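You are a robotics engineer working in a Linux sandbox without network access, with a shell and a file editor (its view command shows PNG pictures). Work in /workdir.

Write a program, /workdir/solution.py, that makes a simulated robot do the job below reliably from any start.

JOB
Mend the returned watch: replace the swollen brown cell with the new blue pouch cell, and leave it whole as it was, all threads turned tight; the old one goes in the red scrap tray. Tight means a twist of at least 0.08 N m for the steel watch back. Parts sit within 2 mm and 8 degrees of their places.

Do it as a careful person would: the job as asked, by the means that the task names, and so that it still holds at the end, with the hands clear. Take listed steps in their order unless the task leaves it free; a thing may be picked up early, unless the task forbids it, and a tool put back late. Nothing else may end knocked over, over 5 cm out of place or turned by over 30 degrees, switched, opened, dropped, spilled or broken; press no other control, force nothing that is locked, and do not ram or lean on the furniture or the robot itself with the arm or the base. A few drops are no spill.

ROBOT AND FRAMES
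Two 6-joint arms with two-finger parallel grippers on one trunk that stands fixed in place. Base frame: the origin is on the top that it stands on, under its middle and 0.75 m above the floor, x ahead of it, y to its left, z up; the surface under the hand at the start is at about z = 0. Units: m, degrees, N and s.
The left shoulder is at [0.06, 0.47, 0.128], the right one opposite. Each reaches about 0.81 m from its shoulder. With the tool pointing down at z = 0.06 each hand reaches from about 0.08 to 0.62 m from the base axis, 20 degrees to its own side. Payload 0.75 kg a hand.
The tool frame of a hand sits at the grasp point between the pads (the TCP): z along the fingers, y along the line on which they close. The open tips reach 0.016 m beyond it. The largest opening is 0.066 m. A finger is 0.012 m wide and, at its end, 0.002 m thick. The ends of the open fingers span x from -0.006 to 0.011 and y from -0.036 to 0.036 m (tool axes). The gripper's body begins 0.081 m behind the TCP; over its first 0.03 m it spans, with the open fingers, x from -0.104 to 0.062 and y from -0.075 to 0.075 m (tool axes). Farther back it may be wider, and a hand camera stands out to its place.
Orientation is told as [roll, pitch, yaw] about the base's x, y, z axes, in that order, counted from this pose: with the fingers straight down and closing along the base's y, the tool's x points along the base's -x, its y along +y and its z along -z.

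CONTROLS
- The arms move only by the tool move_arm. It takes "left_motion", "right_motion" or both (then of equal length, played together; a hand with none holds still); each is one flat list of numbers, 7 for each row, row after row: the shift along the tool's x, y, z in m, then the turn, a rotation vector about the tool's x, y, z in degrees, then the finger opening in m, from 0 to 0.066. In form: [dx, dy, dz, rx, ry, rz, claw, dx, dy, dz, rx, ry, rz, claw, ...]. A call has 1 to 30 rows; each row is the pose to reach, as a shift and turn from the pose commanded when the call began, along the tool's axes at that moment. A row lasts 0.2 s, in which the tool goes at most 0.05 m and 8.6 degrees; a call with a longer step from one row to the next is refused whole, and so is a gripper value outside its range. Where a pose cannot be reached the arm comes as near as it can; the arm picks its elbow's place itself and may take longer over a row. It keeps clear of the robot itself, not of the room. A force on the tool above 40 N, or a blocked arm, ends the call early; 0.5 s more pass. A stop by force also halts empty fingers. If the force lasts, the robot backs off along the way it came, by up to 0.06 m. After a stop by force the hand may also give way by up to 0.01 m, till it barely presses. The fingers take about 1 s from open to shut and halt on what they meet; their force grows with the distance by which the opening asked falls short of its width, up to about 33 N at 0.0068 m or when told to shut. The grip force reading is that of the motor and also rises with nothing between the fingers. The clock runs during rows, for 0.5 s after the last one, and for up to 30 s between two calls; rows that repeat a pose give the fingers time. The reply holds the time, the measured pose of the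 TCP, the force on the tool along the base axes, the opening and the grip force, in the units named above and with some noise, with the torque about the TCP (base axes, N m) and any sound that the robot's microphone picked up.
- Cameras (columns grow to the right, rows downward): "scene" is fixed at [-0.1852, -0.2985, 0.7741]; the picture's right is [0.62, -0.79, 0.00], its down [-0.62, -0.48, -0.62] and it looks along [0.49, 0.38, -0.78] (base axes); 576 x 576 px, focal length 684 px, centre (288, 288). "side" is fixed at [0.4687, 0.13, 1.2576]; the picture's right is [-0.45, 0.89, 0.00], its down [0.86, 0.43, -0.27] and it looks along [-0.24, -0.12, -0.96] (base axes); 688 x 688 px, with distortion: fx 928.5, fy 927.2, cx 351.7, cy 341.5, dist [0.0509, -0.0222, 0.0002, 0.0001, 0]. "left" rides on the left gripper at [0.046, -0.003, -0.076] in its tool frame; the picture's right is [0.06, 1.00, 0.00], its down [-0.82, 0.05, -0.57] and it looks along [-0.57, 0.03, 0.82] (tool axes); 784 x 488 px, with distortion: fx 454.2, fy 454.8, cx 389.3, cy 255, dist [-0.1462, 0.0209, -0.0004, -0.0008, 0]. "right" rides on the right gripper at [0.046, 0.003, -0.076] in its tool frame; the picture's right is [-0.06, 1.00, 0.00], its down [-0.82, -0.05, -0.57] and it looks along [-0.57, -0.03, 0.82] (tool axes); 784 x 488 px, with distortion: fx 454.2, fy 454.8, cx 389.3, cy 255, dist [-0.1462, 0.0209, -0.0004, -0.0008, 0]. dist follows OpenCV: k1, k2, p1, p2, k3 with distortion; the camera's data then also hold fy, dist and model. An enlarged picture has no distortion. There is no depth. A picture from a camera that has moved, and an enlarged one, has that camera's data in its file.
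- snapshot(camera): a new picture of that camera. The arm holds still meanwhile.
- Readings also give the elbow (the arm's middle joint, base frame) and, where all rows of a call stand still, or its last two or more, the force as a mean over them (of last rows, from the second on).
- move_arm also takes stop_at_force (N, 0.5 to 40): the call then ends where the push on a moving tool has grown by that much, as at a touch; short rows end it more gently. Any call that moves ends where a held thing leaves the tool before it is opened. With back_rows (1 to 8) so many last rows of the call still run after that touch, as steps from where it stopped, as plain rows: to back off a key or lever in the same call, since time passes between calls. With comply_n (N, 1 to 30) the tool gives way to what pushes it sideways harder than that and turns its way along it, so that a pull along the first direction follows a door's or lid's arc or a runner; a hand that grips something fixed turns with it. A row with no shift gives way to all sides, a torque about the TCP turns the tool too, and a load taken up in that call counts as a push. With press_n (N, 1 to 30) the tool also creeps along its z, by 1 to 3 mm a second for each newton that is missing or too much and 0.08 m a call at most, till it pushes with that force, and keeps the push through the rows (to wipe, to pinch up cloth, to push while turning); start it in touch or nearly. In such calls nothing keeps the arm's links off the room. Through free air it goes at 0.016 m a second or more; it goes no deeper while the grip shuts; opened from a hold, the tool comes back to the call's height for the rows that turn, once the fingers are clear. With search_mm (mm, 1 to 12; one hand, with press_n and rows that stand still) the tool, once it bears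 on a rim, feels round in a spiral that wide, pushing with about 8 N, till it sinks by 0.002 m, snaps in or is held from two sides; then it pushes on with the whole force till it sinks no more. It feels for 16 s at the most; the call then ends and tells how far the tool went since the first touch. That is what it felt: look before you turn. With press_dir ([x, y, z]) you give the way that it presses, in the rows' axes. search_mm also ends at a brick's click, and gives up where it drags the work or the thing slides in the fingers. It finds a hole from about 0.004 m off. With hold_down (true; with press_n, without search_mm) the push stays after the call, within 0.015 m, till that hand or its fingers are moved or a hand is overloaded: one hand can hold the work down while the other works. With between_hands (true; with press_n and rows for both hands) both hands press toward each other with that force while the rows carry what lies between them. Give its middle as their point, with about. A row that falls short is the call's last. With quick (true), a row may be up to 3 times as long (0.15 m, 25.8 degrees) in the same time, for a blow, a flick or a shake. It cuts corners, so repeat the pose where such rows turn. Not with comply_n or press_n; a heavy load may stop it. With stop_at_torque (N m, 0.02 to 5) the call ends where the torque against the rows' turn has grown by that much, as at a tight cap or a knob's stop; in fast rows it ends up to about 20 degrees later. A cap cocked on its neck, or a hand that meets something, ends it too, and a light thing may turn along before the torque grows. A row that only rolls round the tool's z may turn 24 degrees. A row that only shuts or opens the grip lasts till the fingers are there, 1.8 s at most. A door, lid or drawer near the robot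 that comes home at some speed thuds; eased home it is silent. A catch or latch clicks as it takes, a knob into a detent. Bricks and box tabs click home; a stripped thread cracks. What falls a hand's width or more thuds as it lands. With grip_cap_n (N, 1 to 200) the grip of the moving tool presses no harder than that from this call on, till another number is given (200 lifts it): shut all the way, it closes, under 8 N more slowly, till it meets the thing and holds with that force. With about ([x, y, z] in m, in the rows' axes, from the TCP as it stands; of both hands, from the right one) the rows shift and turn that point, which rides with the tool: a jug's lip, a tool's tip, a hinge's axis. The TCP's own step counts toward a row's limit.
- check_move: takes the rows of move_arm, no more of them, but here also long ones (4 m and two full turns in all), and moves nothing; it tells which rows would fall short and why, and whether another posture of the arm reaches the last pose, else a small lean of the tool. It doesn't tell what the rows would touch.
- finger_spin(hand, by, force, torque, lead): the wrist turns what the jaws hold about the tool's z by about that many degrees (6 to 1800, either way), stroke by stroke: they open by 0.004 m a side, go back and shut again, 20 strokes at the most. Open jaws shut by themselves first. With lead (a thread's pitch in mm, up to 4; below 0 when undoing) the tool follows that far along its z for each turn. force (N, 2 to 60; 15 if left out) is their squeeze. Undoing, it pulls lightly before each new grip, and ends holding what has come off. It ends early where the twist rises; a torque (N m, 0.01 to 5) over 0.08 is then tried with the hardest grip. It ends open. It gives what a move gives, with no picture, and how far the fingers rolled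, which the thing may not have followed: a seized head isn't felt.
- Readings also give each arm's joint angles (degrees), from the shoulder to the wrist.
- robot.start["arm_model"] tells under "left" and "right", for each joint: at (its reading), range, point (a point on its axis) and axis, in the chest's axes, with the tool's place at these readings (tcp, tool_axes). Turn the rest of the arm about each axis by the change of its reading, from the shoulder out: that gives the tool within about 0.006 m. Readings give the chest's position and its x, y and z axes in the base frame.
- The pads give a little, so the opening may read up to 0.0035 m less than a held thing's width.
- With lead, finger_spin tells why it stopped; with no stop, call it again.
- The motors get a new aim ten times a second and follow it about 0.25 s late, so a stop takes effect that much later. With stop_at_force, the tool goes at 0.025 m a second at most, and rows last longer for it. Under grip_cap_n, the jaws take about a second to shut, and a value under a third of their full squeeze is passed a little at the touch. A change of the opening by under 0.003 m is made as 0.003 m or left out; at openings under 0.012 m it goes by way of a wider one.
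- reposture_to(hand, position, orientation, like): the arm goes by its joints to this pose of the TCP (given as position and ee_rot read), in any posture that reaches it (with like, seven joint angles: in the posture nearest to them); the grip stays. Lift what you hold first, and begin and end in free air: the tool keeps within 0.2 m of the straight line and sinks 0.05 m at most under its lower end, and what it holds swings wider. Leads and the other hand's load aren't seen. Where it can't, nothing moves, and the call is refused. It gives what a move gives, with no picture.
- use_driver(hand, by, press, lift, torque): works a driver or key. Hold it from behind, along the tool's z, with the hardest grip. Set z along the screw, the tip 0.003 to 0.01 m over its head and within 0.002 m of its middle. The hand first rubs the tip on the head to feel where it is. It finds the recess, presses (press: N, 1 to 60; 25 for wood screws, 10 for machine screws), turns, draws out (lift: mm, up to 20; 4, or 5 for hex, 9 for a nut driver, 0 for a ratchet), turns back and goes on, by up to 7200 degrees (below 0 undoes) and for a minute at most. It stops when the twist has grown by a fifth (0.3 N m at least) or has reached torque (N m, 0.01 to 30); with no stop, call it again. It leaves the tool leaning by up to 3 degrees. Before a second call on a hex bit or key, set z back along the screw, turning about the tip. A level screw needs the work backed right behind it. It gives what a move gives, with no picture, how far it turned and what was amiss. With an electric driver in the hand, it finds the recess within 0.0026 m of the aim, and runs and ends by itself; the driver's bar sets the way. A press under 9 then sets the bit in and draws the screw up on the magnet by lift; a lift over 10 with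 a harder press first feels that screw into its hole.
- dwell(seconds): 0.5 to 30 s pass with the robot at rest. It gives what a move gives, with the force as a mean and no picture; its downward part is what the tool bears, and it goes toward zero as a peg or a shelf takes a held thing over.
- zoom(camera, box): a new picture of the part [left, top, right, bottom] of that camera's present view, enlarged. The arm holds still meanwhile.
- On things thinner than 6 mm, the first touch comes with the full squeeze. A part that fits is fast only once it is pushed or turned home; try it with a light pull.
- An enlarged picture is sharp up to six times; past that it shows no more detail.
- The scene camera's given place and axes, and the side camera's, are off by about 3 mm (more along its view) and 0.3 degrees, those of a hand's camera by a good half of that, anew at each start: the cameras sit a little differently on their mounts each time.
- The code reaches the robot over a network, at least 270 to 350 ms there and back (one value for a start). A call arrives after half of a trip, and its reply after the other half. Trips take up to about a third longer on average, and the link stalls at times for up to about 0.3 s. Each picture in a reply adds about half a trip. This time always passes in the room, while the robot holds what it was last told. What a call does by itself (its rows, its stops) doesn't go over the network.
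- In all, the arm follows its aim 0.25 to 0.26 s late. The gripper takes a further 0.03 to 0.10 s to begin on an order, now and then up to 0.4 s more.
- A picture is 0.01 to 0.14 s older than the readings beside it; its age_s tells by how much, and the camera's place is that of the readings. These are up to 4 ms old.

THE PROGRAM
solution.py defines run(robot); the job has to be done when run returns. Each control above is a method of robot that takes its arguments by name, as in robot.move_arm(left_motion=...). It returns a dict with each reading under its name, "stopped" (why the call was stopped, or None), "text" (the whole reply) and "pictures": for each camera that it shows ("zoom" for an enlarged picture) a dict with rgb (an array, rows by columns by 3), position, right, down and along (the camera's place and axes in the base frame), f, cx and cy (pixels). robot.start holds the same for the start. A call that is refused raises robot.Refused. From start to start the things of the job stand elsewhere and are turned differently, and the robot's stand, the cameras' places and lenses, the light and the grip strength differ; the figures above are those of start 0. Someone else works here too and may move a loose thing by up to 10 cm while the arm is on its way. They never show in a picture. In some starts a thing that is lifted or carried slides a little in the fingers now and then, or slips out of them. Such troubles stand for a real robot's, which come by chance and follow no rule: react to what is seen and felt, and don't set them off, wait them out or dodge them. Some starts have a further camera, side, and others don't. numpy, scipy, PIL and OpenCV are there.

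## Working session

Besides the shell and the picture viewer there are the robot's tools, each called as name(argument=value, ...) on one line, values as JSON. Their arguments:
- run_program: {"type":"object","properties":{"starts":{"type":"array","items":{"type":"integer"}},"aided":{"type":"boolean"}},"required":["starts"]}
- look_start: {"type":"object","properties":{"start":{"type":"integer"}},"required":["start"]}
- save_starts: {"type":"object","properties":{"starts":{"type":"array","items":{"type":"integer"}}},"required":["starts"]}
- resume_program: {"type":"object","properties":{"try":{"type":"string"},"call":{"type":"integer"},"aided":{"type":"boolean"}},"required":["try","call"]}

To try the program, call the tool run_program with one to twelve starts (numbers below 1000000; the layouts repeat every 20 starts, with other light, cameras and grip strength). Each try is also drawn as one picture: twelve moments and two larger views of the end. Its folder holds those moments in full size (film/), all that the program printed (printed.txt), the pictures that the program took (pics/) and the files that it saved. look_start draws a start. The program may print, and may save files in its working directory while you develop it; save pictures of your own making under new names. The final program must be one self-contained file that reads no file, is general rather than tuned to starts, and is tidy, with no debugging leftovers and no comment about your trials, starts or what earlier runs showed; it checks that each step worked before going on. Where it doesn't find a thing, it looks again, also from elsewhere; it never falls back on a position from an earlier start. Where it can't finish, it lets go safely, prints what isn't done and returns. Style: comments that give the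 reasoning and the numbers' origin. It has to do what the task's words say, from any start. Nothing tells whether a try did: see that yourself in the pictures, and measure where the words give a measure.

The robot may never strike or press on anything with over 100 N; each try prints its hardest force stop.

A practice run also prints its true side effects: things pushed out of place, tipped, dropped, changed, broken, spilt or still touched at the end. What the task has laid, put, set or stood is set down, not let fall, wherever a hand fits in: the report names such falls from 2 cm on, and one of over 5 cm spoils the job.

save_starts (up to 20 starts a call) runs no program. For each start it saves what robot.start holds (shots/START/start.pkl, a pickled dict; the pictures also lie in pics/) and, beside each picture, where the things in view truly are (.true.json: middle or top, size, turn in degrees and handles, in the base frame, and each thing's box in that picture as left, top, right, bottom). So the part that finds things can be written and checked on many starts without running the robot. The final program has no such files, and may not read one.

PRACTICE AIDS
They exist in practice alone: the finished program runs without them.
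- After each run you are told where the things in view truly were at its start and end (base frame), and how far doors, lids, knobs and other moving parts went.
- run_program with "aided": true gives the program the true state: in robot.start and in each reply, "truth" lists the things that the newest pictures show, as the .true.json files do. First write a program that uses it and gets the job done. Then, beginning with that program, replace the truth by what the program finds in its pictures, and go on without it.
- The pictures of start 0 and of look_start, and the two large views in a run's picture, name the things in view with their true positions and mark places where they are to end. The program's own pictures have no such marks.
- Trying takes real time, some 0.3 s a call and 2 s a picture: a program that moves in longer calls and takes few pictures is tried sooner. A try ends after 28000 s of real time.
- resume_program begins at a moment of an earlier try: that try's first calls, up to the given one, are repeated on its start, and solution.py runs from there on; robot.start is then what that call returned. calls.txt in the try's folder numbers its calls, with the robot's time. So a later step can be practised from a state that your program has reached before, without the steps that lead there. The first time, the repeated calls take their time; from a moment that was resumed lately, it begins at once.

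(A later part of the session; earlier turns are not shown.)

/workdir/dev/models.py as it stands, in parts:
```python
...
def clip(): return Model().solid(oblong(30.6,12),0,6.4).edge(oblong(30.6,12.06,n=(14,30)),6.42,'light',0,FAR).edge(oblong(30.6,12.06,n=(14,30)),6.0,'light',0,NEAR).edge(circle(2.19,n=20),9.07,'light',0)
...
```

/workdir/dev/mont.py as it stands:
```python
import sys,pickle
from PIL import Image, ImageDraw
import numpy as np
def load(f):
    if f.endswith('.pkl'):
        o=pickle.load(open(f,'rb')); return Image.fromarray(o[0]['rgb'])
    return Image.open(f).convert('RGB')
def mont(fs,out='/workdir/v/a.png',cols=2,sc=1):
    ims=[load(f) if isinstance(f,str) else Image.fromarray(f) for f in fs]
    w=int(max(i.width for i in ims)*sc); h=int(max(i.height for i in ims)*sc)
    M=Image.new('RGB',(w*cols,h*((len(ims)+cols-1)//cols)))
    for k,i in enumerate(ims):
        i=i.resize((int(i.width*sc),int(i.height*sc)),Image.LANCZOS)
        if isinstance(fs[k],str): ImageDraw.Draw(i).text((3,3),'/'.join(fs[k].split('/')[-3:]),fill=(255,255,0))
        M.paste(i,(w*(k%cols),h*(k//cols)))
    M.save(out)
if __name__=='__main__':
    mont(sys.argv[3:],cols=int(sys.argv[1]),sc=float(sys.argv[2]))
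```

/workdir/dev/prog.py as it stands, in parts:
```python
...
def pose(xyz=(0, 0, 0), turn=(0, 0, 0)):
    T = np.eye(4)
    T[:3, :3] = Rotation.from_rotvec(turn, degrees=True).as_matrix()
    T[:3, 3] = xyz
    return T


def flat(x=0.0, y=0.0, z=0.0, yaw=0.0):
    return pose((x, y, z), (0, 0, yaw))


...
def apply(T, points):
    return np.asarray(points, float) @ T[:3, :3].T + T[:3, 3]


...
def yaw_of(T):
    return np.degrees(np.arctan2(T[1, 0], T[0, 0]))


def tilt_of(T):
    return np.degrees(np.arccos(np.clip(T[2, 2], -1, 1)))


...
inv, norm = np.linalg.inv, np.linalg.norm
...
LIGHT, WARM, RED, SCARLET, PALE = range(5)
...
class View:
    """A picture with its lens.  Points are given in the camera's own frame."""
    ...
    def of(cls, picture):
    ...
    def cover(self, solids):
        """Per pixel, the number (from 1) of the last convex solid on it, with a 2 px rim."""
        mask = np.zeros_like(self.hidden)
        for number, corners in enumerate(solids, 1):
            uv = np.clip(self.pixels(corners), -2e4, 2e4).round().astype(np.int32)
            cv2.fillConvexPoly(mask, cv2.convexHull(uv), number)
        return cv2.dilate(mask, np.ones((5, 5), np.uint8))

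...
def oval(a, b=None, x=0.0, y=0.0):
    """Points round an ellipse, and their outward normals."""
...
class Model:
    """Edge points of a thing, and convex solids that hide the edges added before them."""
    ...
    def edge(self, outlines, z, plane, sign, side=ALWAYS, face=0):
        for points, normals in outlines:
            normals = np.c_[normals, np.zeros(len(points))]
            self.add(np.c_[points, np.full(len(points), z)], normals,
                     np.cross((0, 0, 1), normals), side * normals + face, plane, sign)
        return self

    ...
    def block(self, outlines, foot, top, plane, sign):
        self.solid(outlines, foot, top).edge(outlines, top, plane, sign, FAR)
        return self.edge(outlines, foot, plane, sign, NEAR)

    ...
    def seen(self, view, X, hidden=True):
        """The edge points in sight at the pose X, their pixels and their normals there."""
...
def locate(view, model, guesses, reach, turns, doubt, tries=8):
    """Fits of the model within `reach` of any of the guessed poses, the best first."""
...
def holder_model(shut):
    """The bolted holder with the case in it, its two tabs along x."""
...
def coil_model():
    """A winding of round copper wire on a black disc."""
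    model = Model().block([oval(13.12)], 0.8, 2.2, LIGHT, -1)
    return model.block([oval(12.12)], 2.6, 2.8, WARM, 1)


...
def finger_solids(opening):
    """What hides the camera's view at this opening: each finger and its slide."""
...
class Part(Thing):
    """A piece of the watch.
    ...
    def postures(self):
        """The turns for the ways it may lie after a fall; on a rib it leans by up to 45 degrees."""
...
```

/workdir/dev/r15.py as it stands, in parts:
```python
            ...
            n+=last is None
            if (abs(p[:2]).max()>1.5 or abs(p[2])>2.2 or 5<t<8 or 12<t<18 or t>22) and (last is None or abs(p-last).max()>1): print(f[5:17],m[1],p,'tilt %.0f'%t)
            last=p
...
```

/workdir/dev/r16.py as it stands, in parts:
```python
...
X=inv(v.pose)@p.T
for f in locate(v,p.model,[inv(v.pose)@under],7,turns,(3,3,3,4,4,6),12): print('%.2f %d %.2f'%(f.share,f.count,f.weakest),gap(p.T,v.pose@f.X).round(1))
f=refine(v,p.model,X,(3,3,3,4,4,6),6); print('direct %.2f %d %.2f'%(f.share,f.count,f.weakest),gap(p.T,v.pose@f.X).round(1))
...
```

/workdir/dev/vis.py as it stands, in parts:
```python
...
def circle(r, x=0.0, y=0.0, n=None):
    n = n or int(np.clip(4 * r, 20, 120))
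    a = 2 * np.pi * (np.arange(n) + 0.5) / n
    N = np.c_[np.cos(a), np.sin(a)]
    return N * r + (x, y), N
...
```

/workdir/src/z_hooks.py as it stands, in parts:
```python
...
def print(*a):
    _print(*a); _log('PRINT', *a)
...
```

View /workdir/v/a.png

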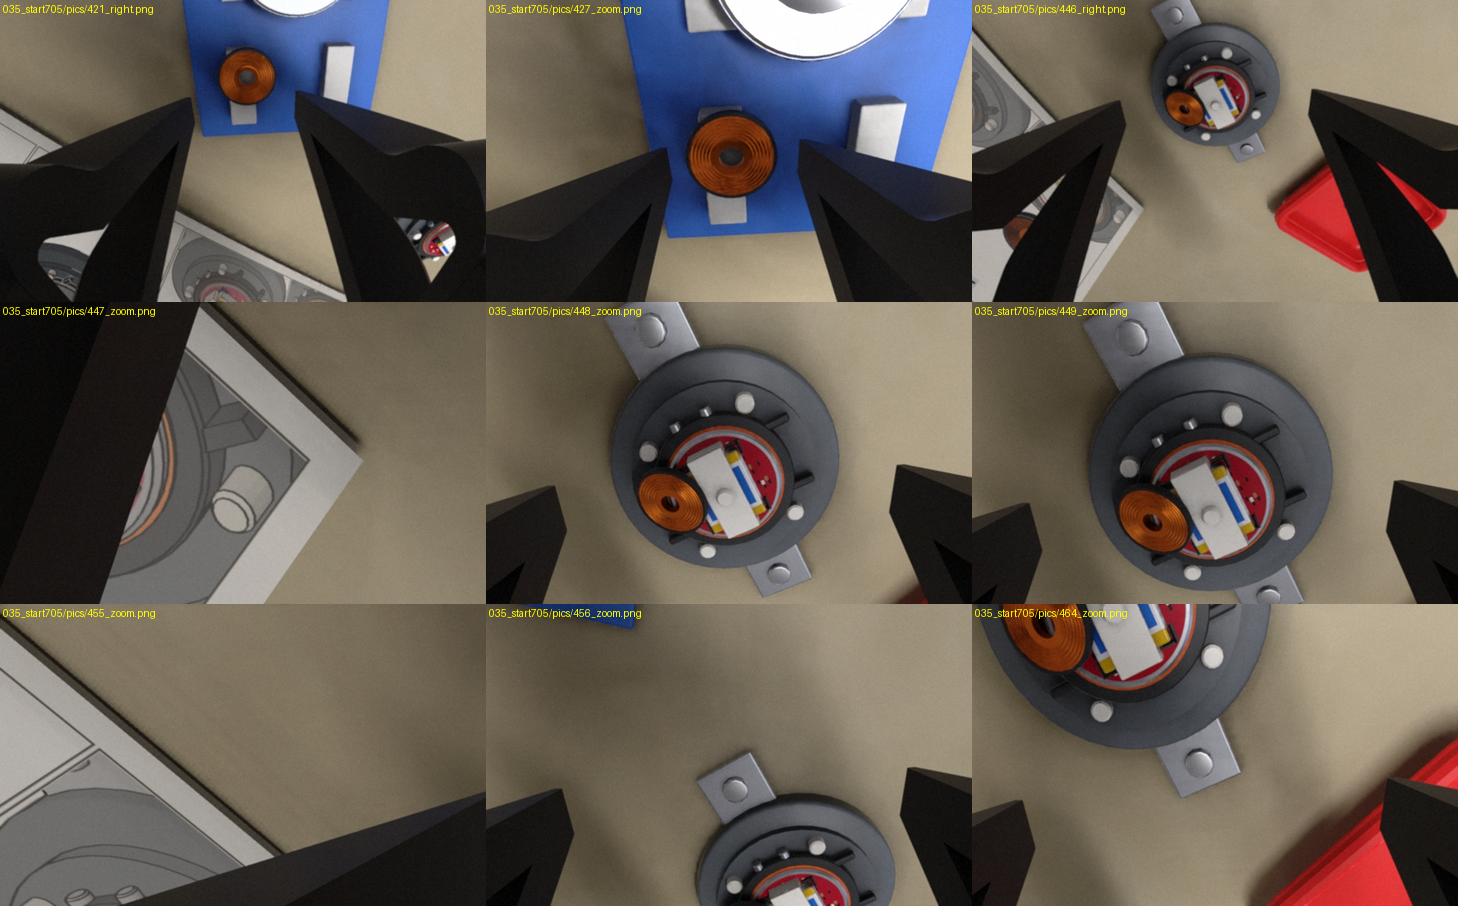

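```bash
cd /workdir && cat runs/035_start705/pics/448_zoom.json; echo; cat dev/ed.py; cat dev/x_drop.py; cat dev/x_short.py; cat build.sh; ls dev; cat src/z_hooks.py
```

```text
{"position": [0.2336, -0.0778, 0.1826], "right": [-0.8854, 0.4648, -0.0003], "down": [0.3735, 0.7116, 0.595], "along": [0.2769, 0.5267, -0.8037], "f": 791.3, "cx": 378.5, "cy": 462.3, "age_s": 0.025}
def sub(f, a, b):
    f='/workdir/src/'+f; s=open(f).read(); assert s.count(a)==1, (f, a, s.count(a)); open(f,'w').write(s.replace(a,b))
def span(f, a, b, new):
    f='/workdir/src/'+f; s=open(f).read(); assert s.count(a)==1, (f, a, s.count(a)); i=s.index(a); j=s.index(b,i+1); open(f,'w').write(s[:i]+new+s[j:])

# artificial slips
_PLAN = {}
def _plan(job):
    if not _PLAN:
        r = job.link.robot.start
        rng = np.random.default_rng(int(abs(sum(r['left_position']) + 3 * sum(r['right_position'])) * 1e5) + int(r['pictures']['scene']['rgb'][::7, ::7].sum()))
        _PLAN.update(rng=rng, n=int(rng.choice(_WHICH)), k=0)
    return _PLAN
_WHICH = [1, 2, 4, 5, 7, 8]   # 1 back, 2 coil, 3 clip, 4 old, 5 new, 6 clip, 7 coil, 8 back
_lower = Job.lower
def _drop(self, hand, part, site, spot):
    p = _plan(self); p['k'] += 1
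    if p['k'] == p['n']:
        rng = p['rng']; a, b = hand.T, site.T @ spot @ inv(part.local)
        T = between(a, b, rng.uniform(*_SHARE)); hand.cross(T)
        _log('DROP', part.name, _p(part.T))
        w = hand.claw; hand.held = None; hand.claw = part.width + 6; hand.send([hand.aim]); hand.claw = 0; hand.held = part; hand.send([hand.aim])
    return _lower(self, hand, part, site, spot)
_SHARE = (0.05, 0.95)
Job.lower = _drop
_steps = Job.steps
Job.steps = lambda self: _steps(self)[:5]
#!/bin/bash
# ./build.sh [dev|final] [extra hook file]
cd /workdir; cat src/[a-e]_*.py > dev/prog.py; cat src/[a-c]_*.py > dev/pv.py
if [ "$1" = final ]; then cp dev/prog.py solution.py; else cat dev/prog.py src/z_hooks.py $2 > solution.py; fi
python3 -m py_compile solution.py && wc -l dev/prog.py
__pycache__
an1.py
an2.py
an3.py
an4.py
arm.py
ba.py
cal.py
cal2.py
cal3.py
crop.py
e1.py
ed.py
h1.py
h2.py
h3.py
h4.py
hand.py
kin.py
l1.py
lib0.py
models.py
mont.py
ortho.py
ortho2.py
p1.py
plot.py
prog.py
pv.py
q1.py
q2.py
q3.py
q4.py
r1.py
r10.py
r11.py
r12.py
r13.py
r14.py
r15.py
r16.py
r17.py
r2.py
r3.py
r4.py
r5.py
r6.py
r7.py
r8.py
r9.py
rec.sh
runs
st.py
st2.py
t1.py
t2.py
t3.py
t4.py
t4b.py
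t5.py
t6.py
t7.py
t8.py
t9.py
v
vis.py
why.sh
x_drop.py
x_short.py
x_tmp.py
x_turn.py


# ======== development hooks
import pickle, time, sys, functools, traceback, os
np.set_printoptions(precision=2, suppress=True, linewidth=200)
_LOG = None; _JOB = None; _N = [0]; _REC = []
def _log(*a):
    t = _JOB.link.readings['clock'] if _JOB else 0
    _LOG.write('%6.1f ' % t + ' '.join(str(x) for x in a) + '\n'); _LOG.flush()
_print = print
def print(*a):
    _print(*a); _log('PRINT', *a)
def _wrap(cls, name, before=None, after=None):
    f = getattr(cls, name)
    @functools.wraps(f)
    def g(self, *a, **k):
        if before: before(self, *a, **k)
        r = f(self, *a, **k)
        if after: after(self, r, *a, **k)
        return r
    setattr(cls, name, g)
def _nm(a): return [getattr(x, 'name', getattr(x, 'side', None)) for x in a if hasattr(x, 'name') or hasattr(x, 'side')]
def _p(T): return '%s %s' % (T[:3, 3], turn_of(T))
_NAMES = {}
_locate = locate
def locate(view, model, guesses, reach, turns, doubt, tries=8):
    t0 = time.process_time(); fits = _locate(view, model, guesses, reach, turns, doubt, tries); f = fits[0]
    name = next((t.name for t in [_JOB.watch, _JOB.rest, _JOB.tray] + _JOB.parts if t.model.edges is model.edges or getattr(t, 'stray', None) is model), 'other')
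    g = guesses[len(guesses) // 2]
    _log('   fit', 'pic%d' % getattr(view, 'n', -1), name, 'r%g share %.2f n%d weak %.2f' % (reach, f.share, f.count, f.weakest), 'off', gap(np.eye(4), inv(g) @ f.X), 'next %.2f' % (fits[1].share if len(fits) > 1 else 0), '%.1fs' % (time.process_time() - t0))
    im = getattr(view, 'im', None)
    if im is None: im = view.im = view.rgb.copy()
    for u in model.seen(view, f.X)[1]: cv2.circle(im, tuple((u * 16).astype(int)), 20, (0, 255, 0) if f.share > .62 else (255, 0, 255), -1, cv2.LINE_AA, 4)
    cv2.imwrite('o%03d.jpg' % getattr(view, 'n', 0), im[..., ::-1], [1, 80])
    return fits
def _pic(self, v, *a):
    _N[0] += 1; v.n = _N[0]
_wrap(Link, 'picture', after=_pic)
def _hpic(self, v, *a):
    pickle.dump(dict(jpg=cv2.imencode('.jpg', v.rgb, [1, 95])[1], focal=v.focal, centre=v.centre, dist=v.dist, pose=v.pose, mount=self.mount, opening=self.opening, things={t.name: t.T for t in [_JOB.watch, _JOB.rest, _JOB.tray] + _JOB.parts if t.local is not None}), open('v%03d.pkl' % v.n, 'wb'))
_wrap(Hand, 'picture', after=_hpic)
def _call(self, r, control, **k):
    if control == 'move_arm':
        s = 'left' if 'left_motion' in k else 'right'
        ex = ' | '.join(l for l in r['text'].split('\n') if not l.startswith(('left_', 'right_', 'chest', 'clock')) and l.strip())
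        ex = ' | '.join(l for l in ex.split(' | ') if 'joints allow' not in l and 'stops so far' not in l)
        if ex: _log('   TEXT', ex[:200])
_wrap(Link, 'call', after=_call)
def _sent(self, r, *a, **k):
    q = self.joints(); _REC.append(dict(t=self.link.readings['clock'], side=self.side, q=q, lead=self.chain.inverse(self.aim, q) - q, J=self.chain.forward(q)[1], F=self.value('contact_force'), M=self.value('ft_torque'), fr=self.friction(self.reading()), w=self.opening))
_wrap(Arm, 'send', after=_sent)
def _b(self, *a, **k): self._n0 = len(_REC)
_wrap(Hand, 'go', _b, lambda self, r, goal, *a, **k: _log('  go', len(_REC) - self._n0, 'err', gap(goal, self.T), 'tipz %.1f' % apply(self.T, TIP)[2], 'F', self.value('contact_force')))
_wrap(Hand, 'move', None, lambda self, r, goal, *a, **k: _log('  move', self.side[0], self.T[:3, 3].round(), 'err', gap(goal, self.T)[:3], 'F', self.value('contact_force'), 'sag', self.learnt[:3, 0], self.learnt[:3, 1]))
_wrap(Hand, 'grip', None, lambda self, r, *a, **k: _log('  grip', a, 'w %.1f f %.1f' % (self.opening, self.value('grasp_force'))))
_wrap(Hand, 'roll', None, lambda self, r, *a, **k: _log('  roll', a, 'head %.0f w %.1f' % (heading(self.T), self.opening), self.value('contact_force'), self.value('ft_torque')))
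_wrap(Job, 'look', None, lambda self, r, hand, site, part: _log('  look', part.name, 'in site', _p(inv(site.T) @ part.T) if site else _p(part.T), 'in hand ' + _p(DOWN @ pose(-TIP) @ part.local) if part.on is hand else ''))
_wrap(Job, 'read_label', None, lambda self, r, hand: _log('  label', 'yaw %.0f' % yaw_of(self.new.T)))
_wrap(Job, 'twist', None, lambda self, r, hand: _log('  twist %.3f' % r))
for _n in 'survey unscrew take put press_clip screw_on tighten find_site find_part park shift set_down'.split():
    _wrap(Job, _n, (lambda n: lambda self, *a, **k: _log(n.upper(), *_nm(a), 'real %.0f' % (time.time() - _T0)))(_n))
def run(robot):
    global _LOG, _JOB, _T0
    _T0 = time.time(); _LOG = open('log.txt', 'w')
    _JOB = Job(robot)
    try: _JOB.mend()
    except Exception as e: _log(traceback.format_exc()); print('CRASH', repr(e))
    finally: pickle.dump(_REC, open('rec.pkl', 'wb')); _log('END real %.0f' % (time.time() - _T0))
```

```bash
cd /workdir/dev && cat > s1.py <<'E'
import json, sys, numpy as np, cv2
from PIL import Image
from prog import *
np.set_printoptions(precision=2, suppress=True)
def load(f):
    p=json.load(open(f+'.json')); p['rgb']=np.array(Image.open(f+'.png').convert('RGB')); return View.of(p)
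class J: pass
coil=Part('coil', coil_model(), coil_model(), 0, seat=27.9, catch=2.6, tips=-0.7, yaws=(180, 0), spare=10, force=8)
v=load('../runs/035_start705/pics/448_zoom')
w=locate(v, holder_model(False), [inv(v.pose)@flat(270,-20,z) for z in (-7,0,7)], 20, [flat(yaw=a) for a in range(0,180,6)], (10,10,10,4,4,5))[0]
print('watch', w.share, w.count, (v.pose@w.X)[:3,3])
v.pose=flat(270,-20,0,yaw_of(v.pose@w.X))@inv(w.X)
def copper(hole):
    return Model().block([oval(12.12)], 2.6, 2.8, WARM, 1).edge([oval(hole)], 3.0, WARM, -1)
ims=[]
for name,m in [('now',coil_model())]+[('hole%g'%h,copper(h)) for h in (3,3.5,4,4.5)]:
    fits=locate(v,m,[inv(v.pose)@flat(272,-25,22)],30,coil.postures(),(5,5,6,10,10,8),30)
    for f in fits[:2]: print(name,'%.2f %d %.2f'%(f.share,f.count,f.weakest),(v.pose@f.X)[:3,3],'tilt %.0f'%tilt_of(v.pose@f.X))
    im=v.rgb.copy()
    for u in m.seen(v,fits[0].X)[1]: cv2.circle(im,tuple((u*16).astype(int)),10,(0,255,0),-1,cv2.LINE_AA,4)
    ims.append(cv2.resize(im[230:420,200:400],None,fx=2.4,fy=2.4,interpolation=cv2.INTER_CUBIC))
ims.append(cv2.resize(np.uint8(np.dstack([np.clip(v.planes[WARM]*80+60,0,255)]*3))[230:420,200:400],None,fx=2.4,fy=2.4))
from mont import mont
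mont(ims,cols=3)
E
python3 s1.py
```

```text
watch 0.8245614035087719 329 [266.58 -12.1    4.52]
now 0.85 78 0.57 [287.75 -24.47  21.82] tilt 21
now 0.84 77 0.50 [287.89 -24.38  21.62] tilt 20
hole3 0.90 72 0.65 [287.17 -25.01  23.38] tilt 22
hole3 0.86 69 0.50 [287.17 -25.02  23.39] tilt 22
hole3.5 0.89 71 0.60 [287.17 -25.02  23.39] tilt 22
hole3.5 0.86 69 0.50 [287.16 -25.03  23.41] tilt 22
hole4 0.96 77 0.90 [287.18 -24.99  23.34] tilt 22
hole4 0.94 75 0.80 [287.19 -24.99  23.32] tilt 22
hole4.5 0.78 64 0.23 [287.17 -25.01  23.36] tilt 22
hole4.5 0.77 63 0.18 [287.16 -25.02  23.38] tilt 22
```

View /workdir/v/a.png

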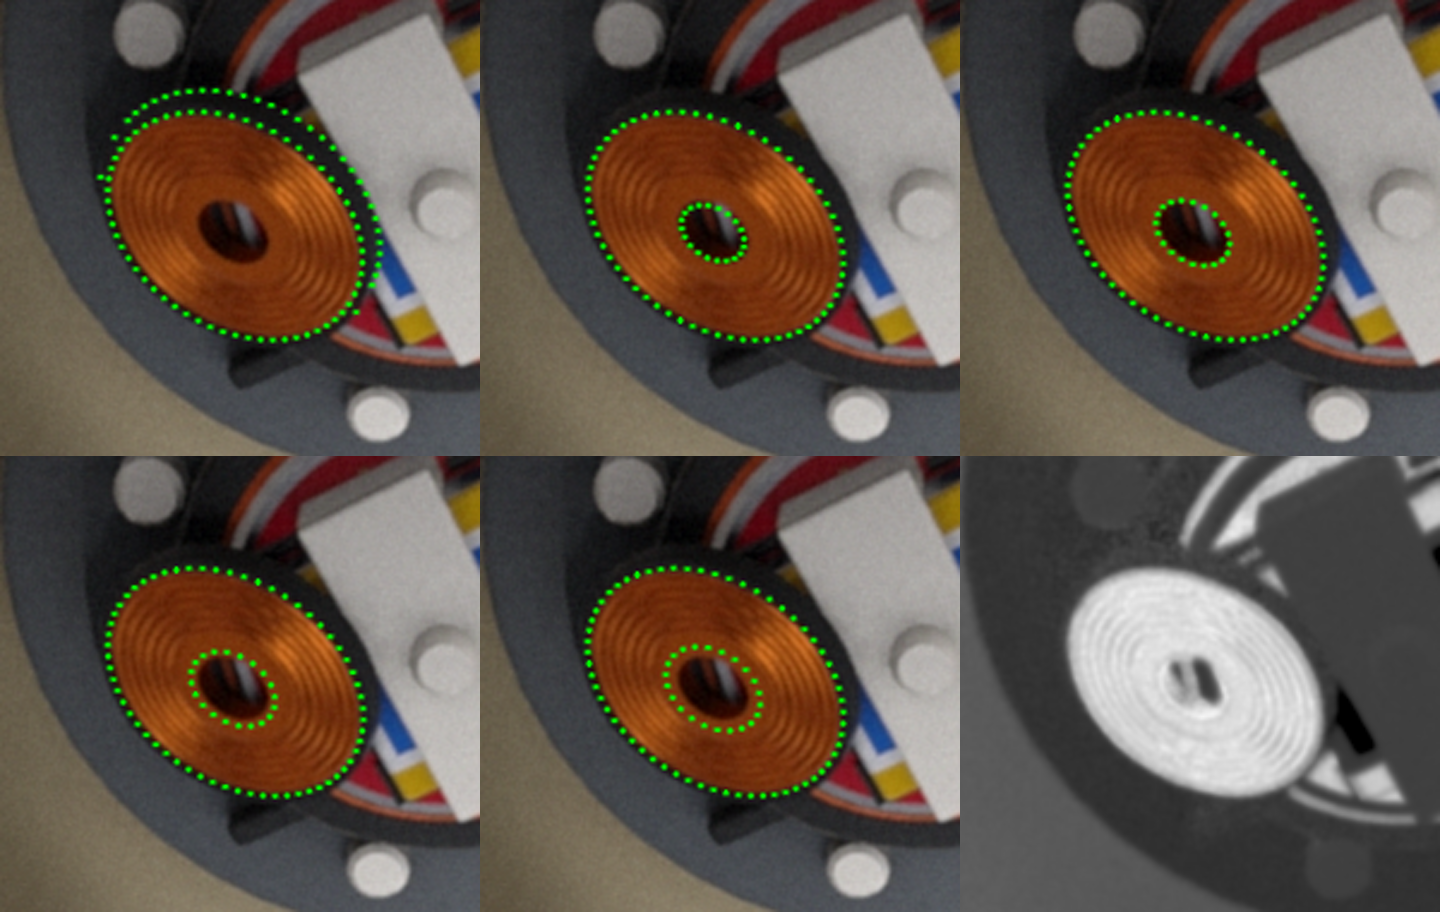

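```bash
cd /workdir && grep -l "FIND_PART coil" runs/*/log.txt | tr '\n' ' '; echo; for f in $(grep -l "FIND_PART coil" runs/03*/log.txt); do echo $f; grep -A30 "FIND_PART coil" $f | grep "fit.*coil r\(14\|30\|5\) " | cut -c1-90 | head -12; done; echo; echo "stray fits with count 55..80 and share>.68:"; grep -h "fit pic" runs/03[234]*/log.txt | awk '{for(i=1;i<=NF;i++) if($i=="share"){s=$(i+1); n=substr($(i+2),2); r=$(i-1); if((r=="r14"||r=="r30")&&s>0.68&&n+0<=80) print}}' | cut -c1-100 | head -30; awk 'length>112{print FILENAME": "FNR": "length}' src/[a-e]*.py
```

```text
runs/026_start103/log.txt runs/032_start518/log.txt runs/033_start600/log.txt runs/033_start602/log.txt runs/034_start615/log.txt runs/034_start616/log.txt 
runs/032_start518/log.txt
 274.0    fit pic24 coil r14 share 0.34 n33 weak 0.00 off [ -6.45   0.76  -0.05 -22.92  -5
 274.0    fit pic25 coil r30 share 0.96 n95 weak 0.60 off [  1.15  -2.76   5.53  -0.36   0
 274.0    fit pic26 coil r5 share 0.93 n114 weak 0.82 off [  0.13   0.24  -0.47  -0.14   1
runs/033_start600/log.txt
 671.7    fit pic61 coil r14 share 0.97 n116 weak 0.93 off [  4.84   7.41   2.36  33.14 -1
 671.7    fit pic62 coil r5 share 0.95 n119 weak 0.89 off [  0.45   0.85   0.06  31.36 -12
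 717.8    fit pic67 coil r14 share 0.89 n110 weak 0.76 off [  5.15   8.22   2.16  29.76 -1
 717.8    fit pic68 coil r5 share 0.89 n111 weak 0.71 off [  0.36   1.03   0.41  -7.97 -48
 756.1    fit pic73 coil r14 share 0.88 n110 weak 0.67 off [  2.37   3.7   -0.83  -3.42 -2
 756.1    fit pic74 coil r5 share 0.85 n106 weak 0.69 off [  0.26   0.37  -0.31   6.02 -12
 826.1    fit pic79 coil r14 share 1.00 n115 weak 1.00 off [  1.6    0.09  -5.23   0.81   
 826.1    fit pic80 coil r5 share 1.00 n125 weak 1.00 off [ 0.32 -0.05 -0.53 -0.76 -0.86  
runs/033_start602/log.txt
 296.6    fit pic24 coil r14 share 0.94 n110 weak 0.79 off [  0.23   3.01  -6.09  -0.5   -
 296.6    fit pic25 coil r5 share 0.93 n116 weak 0.76 off [ 0.19  0.62 -0.98  0.3  -0.24  
runs/034_start615/log.txt
 624.0    fit pic62 coil r14 share 0.85 n93 weak 0.70 off [-2.59 -1.11  2.66 18.5  15.52 5
 624.0    fit pic63 coil r5 share 0.85 n90 weak 0.52 off [ -0.78   0.06  -0.01  25.45  16.
 690.0    fit pic68 coil r14 share 1.00 n119 weak 1.00 off [  2.17   0.03  -6.71  -0.34   
 690.0    fit pic69 coil r5 share 1.00 n125 weak 1.00 off [ 0.37 -0.07 -0.51 -0.94 -1.99  
runs/034_start616/log.txt
 613.7    fit pic59 coil r14 share 0.98 n116 weak 0.96 off [ 0.08  2.17 -4.63  3.01  2.01 
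 613.7    fit pic60 coil r5 share 0.96 n120 weak 0.89 off [ 0.1   0.39 -0.43 -0.2  -0.23 9

stray fits with count 55..80 and share>.68:
 406.4    fit pic36 swollen cell r14 share 0.96 n78 weak 0.93 off [  0.12  -8.     1.35 -32.53   5.5
 468.8    fit pic44 swollen cell r30 share 0.85 n69 weak 0.71 off [ -2.66  -3.66  -5.44 -20.73 -20.8
 458.3    fit pic36 swollen cell r14 share 0.91 n74 weak 0.83 off [  0.67   1.08  -1.03 -15.42  15.9
 559.1    fit pic42 swollen cell r14 share 0.81 n25 weak 0.45 off [-11.65  -4.11   0.98 -43.57 -39.6
 559.1    fit pic43 swollen cell r30 share 0.95 n77 weak 0.90 off [-5.58  8.95  2.35 22.32 -1.65 -0.
 605.0    fit pic50 swollen cell r30 share 0.95 n77 weak 0.90 off [-1.88  1.18  2.54 21.16 -1.79  0.
 645.9    fit pic56 swollen cell r14 share 0.77 n27 weak 0.47 off [-10.84  -8.33   1.07 -42.71 -39.6
 645.9    fit pic57 swollen cell r30 share 0.95 n77 weak 0.90 off [-2.28  1.47  2.56 21.39 -1.79 -0.
 687.3    fit pic63 swollen cell r30 share 0.95 n77 weak 0.90 off [-2.08  1.56  2.52 21.17 -1.7  -0.
 722.0    fit pic69 swollen cell r14 share 0.73 n30 weak 0.48 off [-10.03 -11.39   0.42 -30.17 -43.6
 722.0    fit pic70 swollen cell r30 share 0.95 n77 weak 0.90 off [-2.09  1.93  2.38 21.01 -1.8   0.
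 759.9    fit pic76 swollen cell r30 share 0.95 n77 weak 0.90 off [-2.65  1.01  2.51 21.25 -1.67  0.
 797.2    fit pic82 swollen cell r14 share 0.74 n29 weak 0.47 off [-10.21  -8.91   0.95 -42.92 -39.4
 797.2    fit pic83 swollen cell r30 share 0.95 n77 weak 0.90 off [-2.21  1.73  2.44 21.19 -1.7  -0.
 840.9    fit pic89 swollen cell r30 share 0.95 n77 weak 0.90 off [-2.48  1.21  2.52 21.16 -1.68  0.
 878.5    fit pic95 swollen cell r14 share 0.71 n30 weak 0.45 off [ -9.05 -12.71   0.37 -30.57 -44.1
 878.5    fit pic96 swollen cell r30 share 0.95 n77 weak 0.90 off [-2.48  1.06  2.53 21.27 -1.83  0.
 225.1    fit pic17 back r14 share 1.00 n67 weak 1.00 off [ -0.62  -2.47  -2.3   -3.95   5.35 149.88
 227.8    fit pic18 back r14 share 1.00 n67 weak 1.00 off [-1.18 -0.09 -5.5   0.47  0.2  60.05] next
 292.6    fit pic24 back r14 share 1.00 n67 weak 1.00 off [  2.33   7.    -1.96  -9.8  -53.31 143.22
 450.1    fit pic36 swollen cell r14 share 0.94 n76 weak 0.88 off [-1.09  0.1  -1.33  3.32 -0.38 79.
 232.8    fit pic18 back r14 share 1.00 n49 weak 1.00 off [ 0.4   0.14  6.24 20.48  0.54  0.1 ] next
 294.3    fit pic24 back r14 share 1.00 n67 weak 1.00 off [  6.76   0.91  -2.46 -31.39 -35.53  86.46
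 328.1    fit pic29 back r14 share 1.00 n67 weak 1.00 off [  6.59   0.2   -2.25 -33.31 -32.36  85.35
 365.6    fit pic34 back r14 share 1.00 n67 weak 1.00 off [  6.62   0.21  -1.97 -33.75 -33.68  85.33
 403.2    fit pic39 back r14 share 1.00 n67 weak 1.00 off [  6.66   0.42  -1.94 -33.61 -34.35  85.46
 435.3    fit pic44 back r14 share 1.00 n67 weak 1.00 off [  6.67   0.48  -2.05 -33.02 -34.87  85.75
 470.6    fit pic49 back r14 share 1.00 n67 weak 1.00 off [  6.66   0.24  -1.92 -34.25 -33.81  85.14
 508.7    fit pic54 back r14 share 1.00 n67 weak 1.00 off [  6.62   0.51  -1.9  -33.01 -34.6   85.73
 542.1    fit pic59 back r14 share 1.00 n67 weak 1.00 off [  6.65   0.45  -2.03 -32.85 -34.2   85.74
src/e_job.py: 67: 115
src/e_job.py: 105: 117
src/e_job.py: 268: 113
src/e_job.py: 289: 113
src/e_job.py: 544: 113
src/e_job.py: 545: 117
src/e_job.py: 549: 117
```

```bash
cd /workdir/dev && cat > s2.py <<'E'
import json, sys, pickle, re, glob, numpy as np, cv2
from PIL import Image
from prog import *
np.set_printoptions(precision=2, suppress=True)
coil=Part('coil', coil_model(), coil_model(), 0, seat=27.9, catch=2.6, tips=-0.7, yaws=(180, 0), spare=10, force=8)
cases=[]
for run,ns in (('032_start518',(24,25,26)),('033_start600',(61,62,67,68,73,74,80)),('033_start602',(24,25)),('034_start615',(62,63,69)),('034_start616',(59,60))):
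    for n in ns:
        d=pickle.load(open('../runs/%s/v%03d.pkl'%(run,n),'rb'))
        v=View(cv2.imdecode(d['jpg'],1),d['focal'],d['centre'],d['dist']); v.pose=d['pose']
        v.hidden=v.cover([apply(inv(d['mount']),s) for s in finger_solids(d['opening'])])
        ray=v.pose[:3,:3]@np.r_[(v.size/2-v.centre)/v.focal,1]; p=v.pose[:3,3]+ray*(12-v.pose[2,3])/ray[2]
        cases.append((run[4:]+':%d'%n,v,p))
def load(f):
    p=json.load(open(f+'.json')); p['rgb']=np.array(Image.open(f+'.png').convert('RGB')); return View.of(p)
for n in 447,448,449,456,464:
    v=load('../runs/035_start705/pics/%d_zoom'%n); ray=v.pose[:3,:3]@np.r_[(v.size/2-v.centre)/v.focal,1]; p=v.pose[:3,3]+ray*(22-v.pose[2,3])/ray[2]
    cases.append(('705:%d'%n,v,p))
models=[('now',coil_model()),('L0',coil_model().edge([oval(2.9)],3.0,LIGHT,0)),('P0',coil_model().edge([oval(2.9)],3.0,PALE,0)),('W',coil_model().edge([oval(2.9)],3.0,WARM,-1))]
for name,v,p in cases:
    out=[]
    for mn,m in models:
        f=locate(v,m,[inv(v.pose)@flat(*p)],30,coil.postures(),(5,5,6,10,10,8),30)[0]
        out.append('%s %.2f n%3d w%.2f t%2.0f z%3.0f'%(mn,f.share,f.count,f.weakest,tilt_of(v.pose@f.X),(v.pose@f.X)[2,3]))
    print('%-12s'%name,' | '.join(out))
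E
python3 s2.py
```

```text
start518:24  now 0.52 n 34 w0.00 t25 z 12 | L0 0.49 n 43 w0.00 t24 z 12 | P0 0.53 n 46 w0.00 t24 z 12 | W 0.49 n 43 w0.00 t24 z 12
start518:25  now 0.87 n 80 w0.81 t20 z 13 | L0 0.77 n 89 w0.55 t 4 z 17 | P0 0.82 n 90 w0.70 t22 z 13 | W 0.80 n 90 w0.60 t23 z 13
start518:26  now 0.74 n 93 w0.20 t13 z 13 | L0 0.76 n110 w0.57 t24 z 11 | P0 0.75 n109 w0.24 t15 z 13 | W 0.73 n106 w0.33 t25 z 11
start600:61  now 0.97 n115 w0.89 t34 z  8 | L0 0.89 n125 w0.35 t34 z  8 | P0 0.97 n138 w0.91 t34 z  8 | W 0.97 n138 w0.89 t33 z  8
start600:62  now 0.95 n119 w0.89 t33 z  8 | L0 0.83 n120 w0.50 t32 z  7 | P0 0.97 n140 w0.92 t33 z  7 | W 0.96 n139 w0.89 t33 z  7
start600:67  now 0.91 n114 w0.83 t19 z  7 | L0 0.88 n127 w0.70 t20 z  8 | P0 0.92 n133 w0.75 t31 z  8 | W 0.90 n130 w0.74 t31 z  7
start600:68  now 0.88 n110 w0.69 t35 z  8 | L0 0.82 n119 w0.60 t11 z  8 | P0 0.89 n129 w0.74 t25 z  7 | W 0.86 n125 w0.70 t33 z  8
start600:73  now 0.87 n109 w0.71 t12 z  5 | L0 0.85 n123 w0.60 t 8 z  7 | P0 0.89 n129 w0.62 t19 z  5 | W 0.88 n128 w0.65 t20 z  5
start600:74  now 0.89 n111 w0.57 t18 z  6 | L0 0.79 n115 w0.25 t20 z  7 | P0 0.90 n130 w0.76 t12 z  6 | W 0.85 n123 w0.64 t20 z  7
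start600:80  now 1.00 n125 w1.00 t 2 z  0 | L0 0.66 n 96 w0.35 t 7 z  4 | P0 0.97 n140 w0.85 t 1 z  4 | W 0.92 n134 w0.65 t 1 z  1
start602:24  now 0.95 n106 w0.83 t 3 z  6 | L0 0.92 n114 w0.65 t 5 z  2 | P0 0.78 n107 w0.62 t 8 z  4 | W 0.78 n107 w0.62 t 8 z  4
start602:25  now 0.72 n 90 w0.48 t 4 z  4 | L0 0.73 n106 w0.48 t 3 z  5 | P0 0.74 n108 w0.55 t 7 z  6 | W 0.67 n 97 w0.20 t 5 z  7
start615:62  now 0.93 n 96 w0.83 t25 z  7 | L0 0.80 n 98 w0.60 t27 z 12 | P0 0.79 n102 w0.43 t23 z 13 | W 0.78 n 91 w0.55 t44 z 10
start615:63  now 0.87 n 92 w0.63 t26 z  7 | L0 0.78 n100 w0.55 t27 z 10 | P0 0.75 n 99 w0.41 t21 z 12 | W 0.80 n101 w0.50 t25 z  8
start615:69  now 0.90 n112 w0.79 t 0 z  7 | L0 0.66 n 95 w0.45 t 4 z  4 | P0 0.69 n100 w0.16 t 7 z  1 | W 0.68 n 98 w0.12 t 7 z  0
start616:59  now 0.97 n108 w0.93 t 3 z  2 | L0 0.91 n118 w0.55 t 1 z  3 | P0 0.92 n118 w0.65 t 0 z  3 | W 0.85 n105 w0.71 t14 z  4
start616:60  now 0.90 n113 w0.79 t 2 z  4 | L0 0.79 n114 w0.40 t 2 z  4 | P0 0.80 n116 w0.44 t 8 z  7 | W 0.90 n130 w0.50 t 0 z  1
705:447      now 0.50 n 61 w0.00 t50 z 24 | L0 0.33 n 48 w0.00 t51 z 23 | P0 0.33 n 48 w0.00 t51 z 22 | W 0.44 n 61 w0.00 t49 z 24
705:448      now 0.87 n 78 w0.60 t20 z 25 | L0 0.87 n 98 w0.53 t21 z 27 | P0 0.86 n 97 w0.53 t21 z 27 | W 0.81 n 91 w0.53 t21 z 27
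705:449      now 0.86 n 82 w0.63 t20 z 25 | L0 0.85 n 95 w0.57 t21 z 27 | P0 0.88 n 99 w0.57 t21 z 27 | W 0.85 n 95 w0.57 t21 z 27
705:456      now 0.26 n 24 w0.00 t47 z 22 | L0 0.21 n 24 w0.00 t47 z 22 | P0 0.22 n 25 w0.00 t46 z 22 | W 0.21 n 24 w0.00 t47 z 22
705:464      now 0.21 n 20 w0.09 t46 z 22 | L0 0.28 n 36 w0.00 t 3 z 25 | P0 0.28 n 36 w0.00 t 3 z 25 | W 0.23 n 26 w0.12 t48 z 23
```

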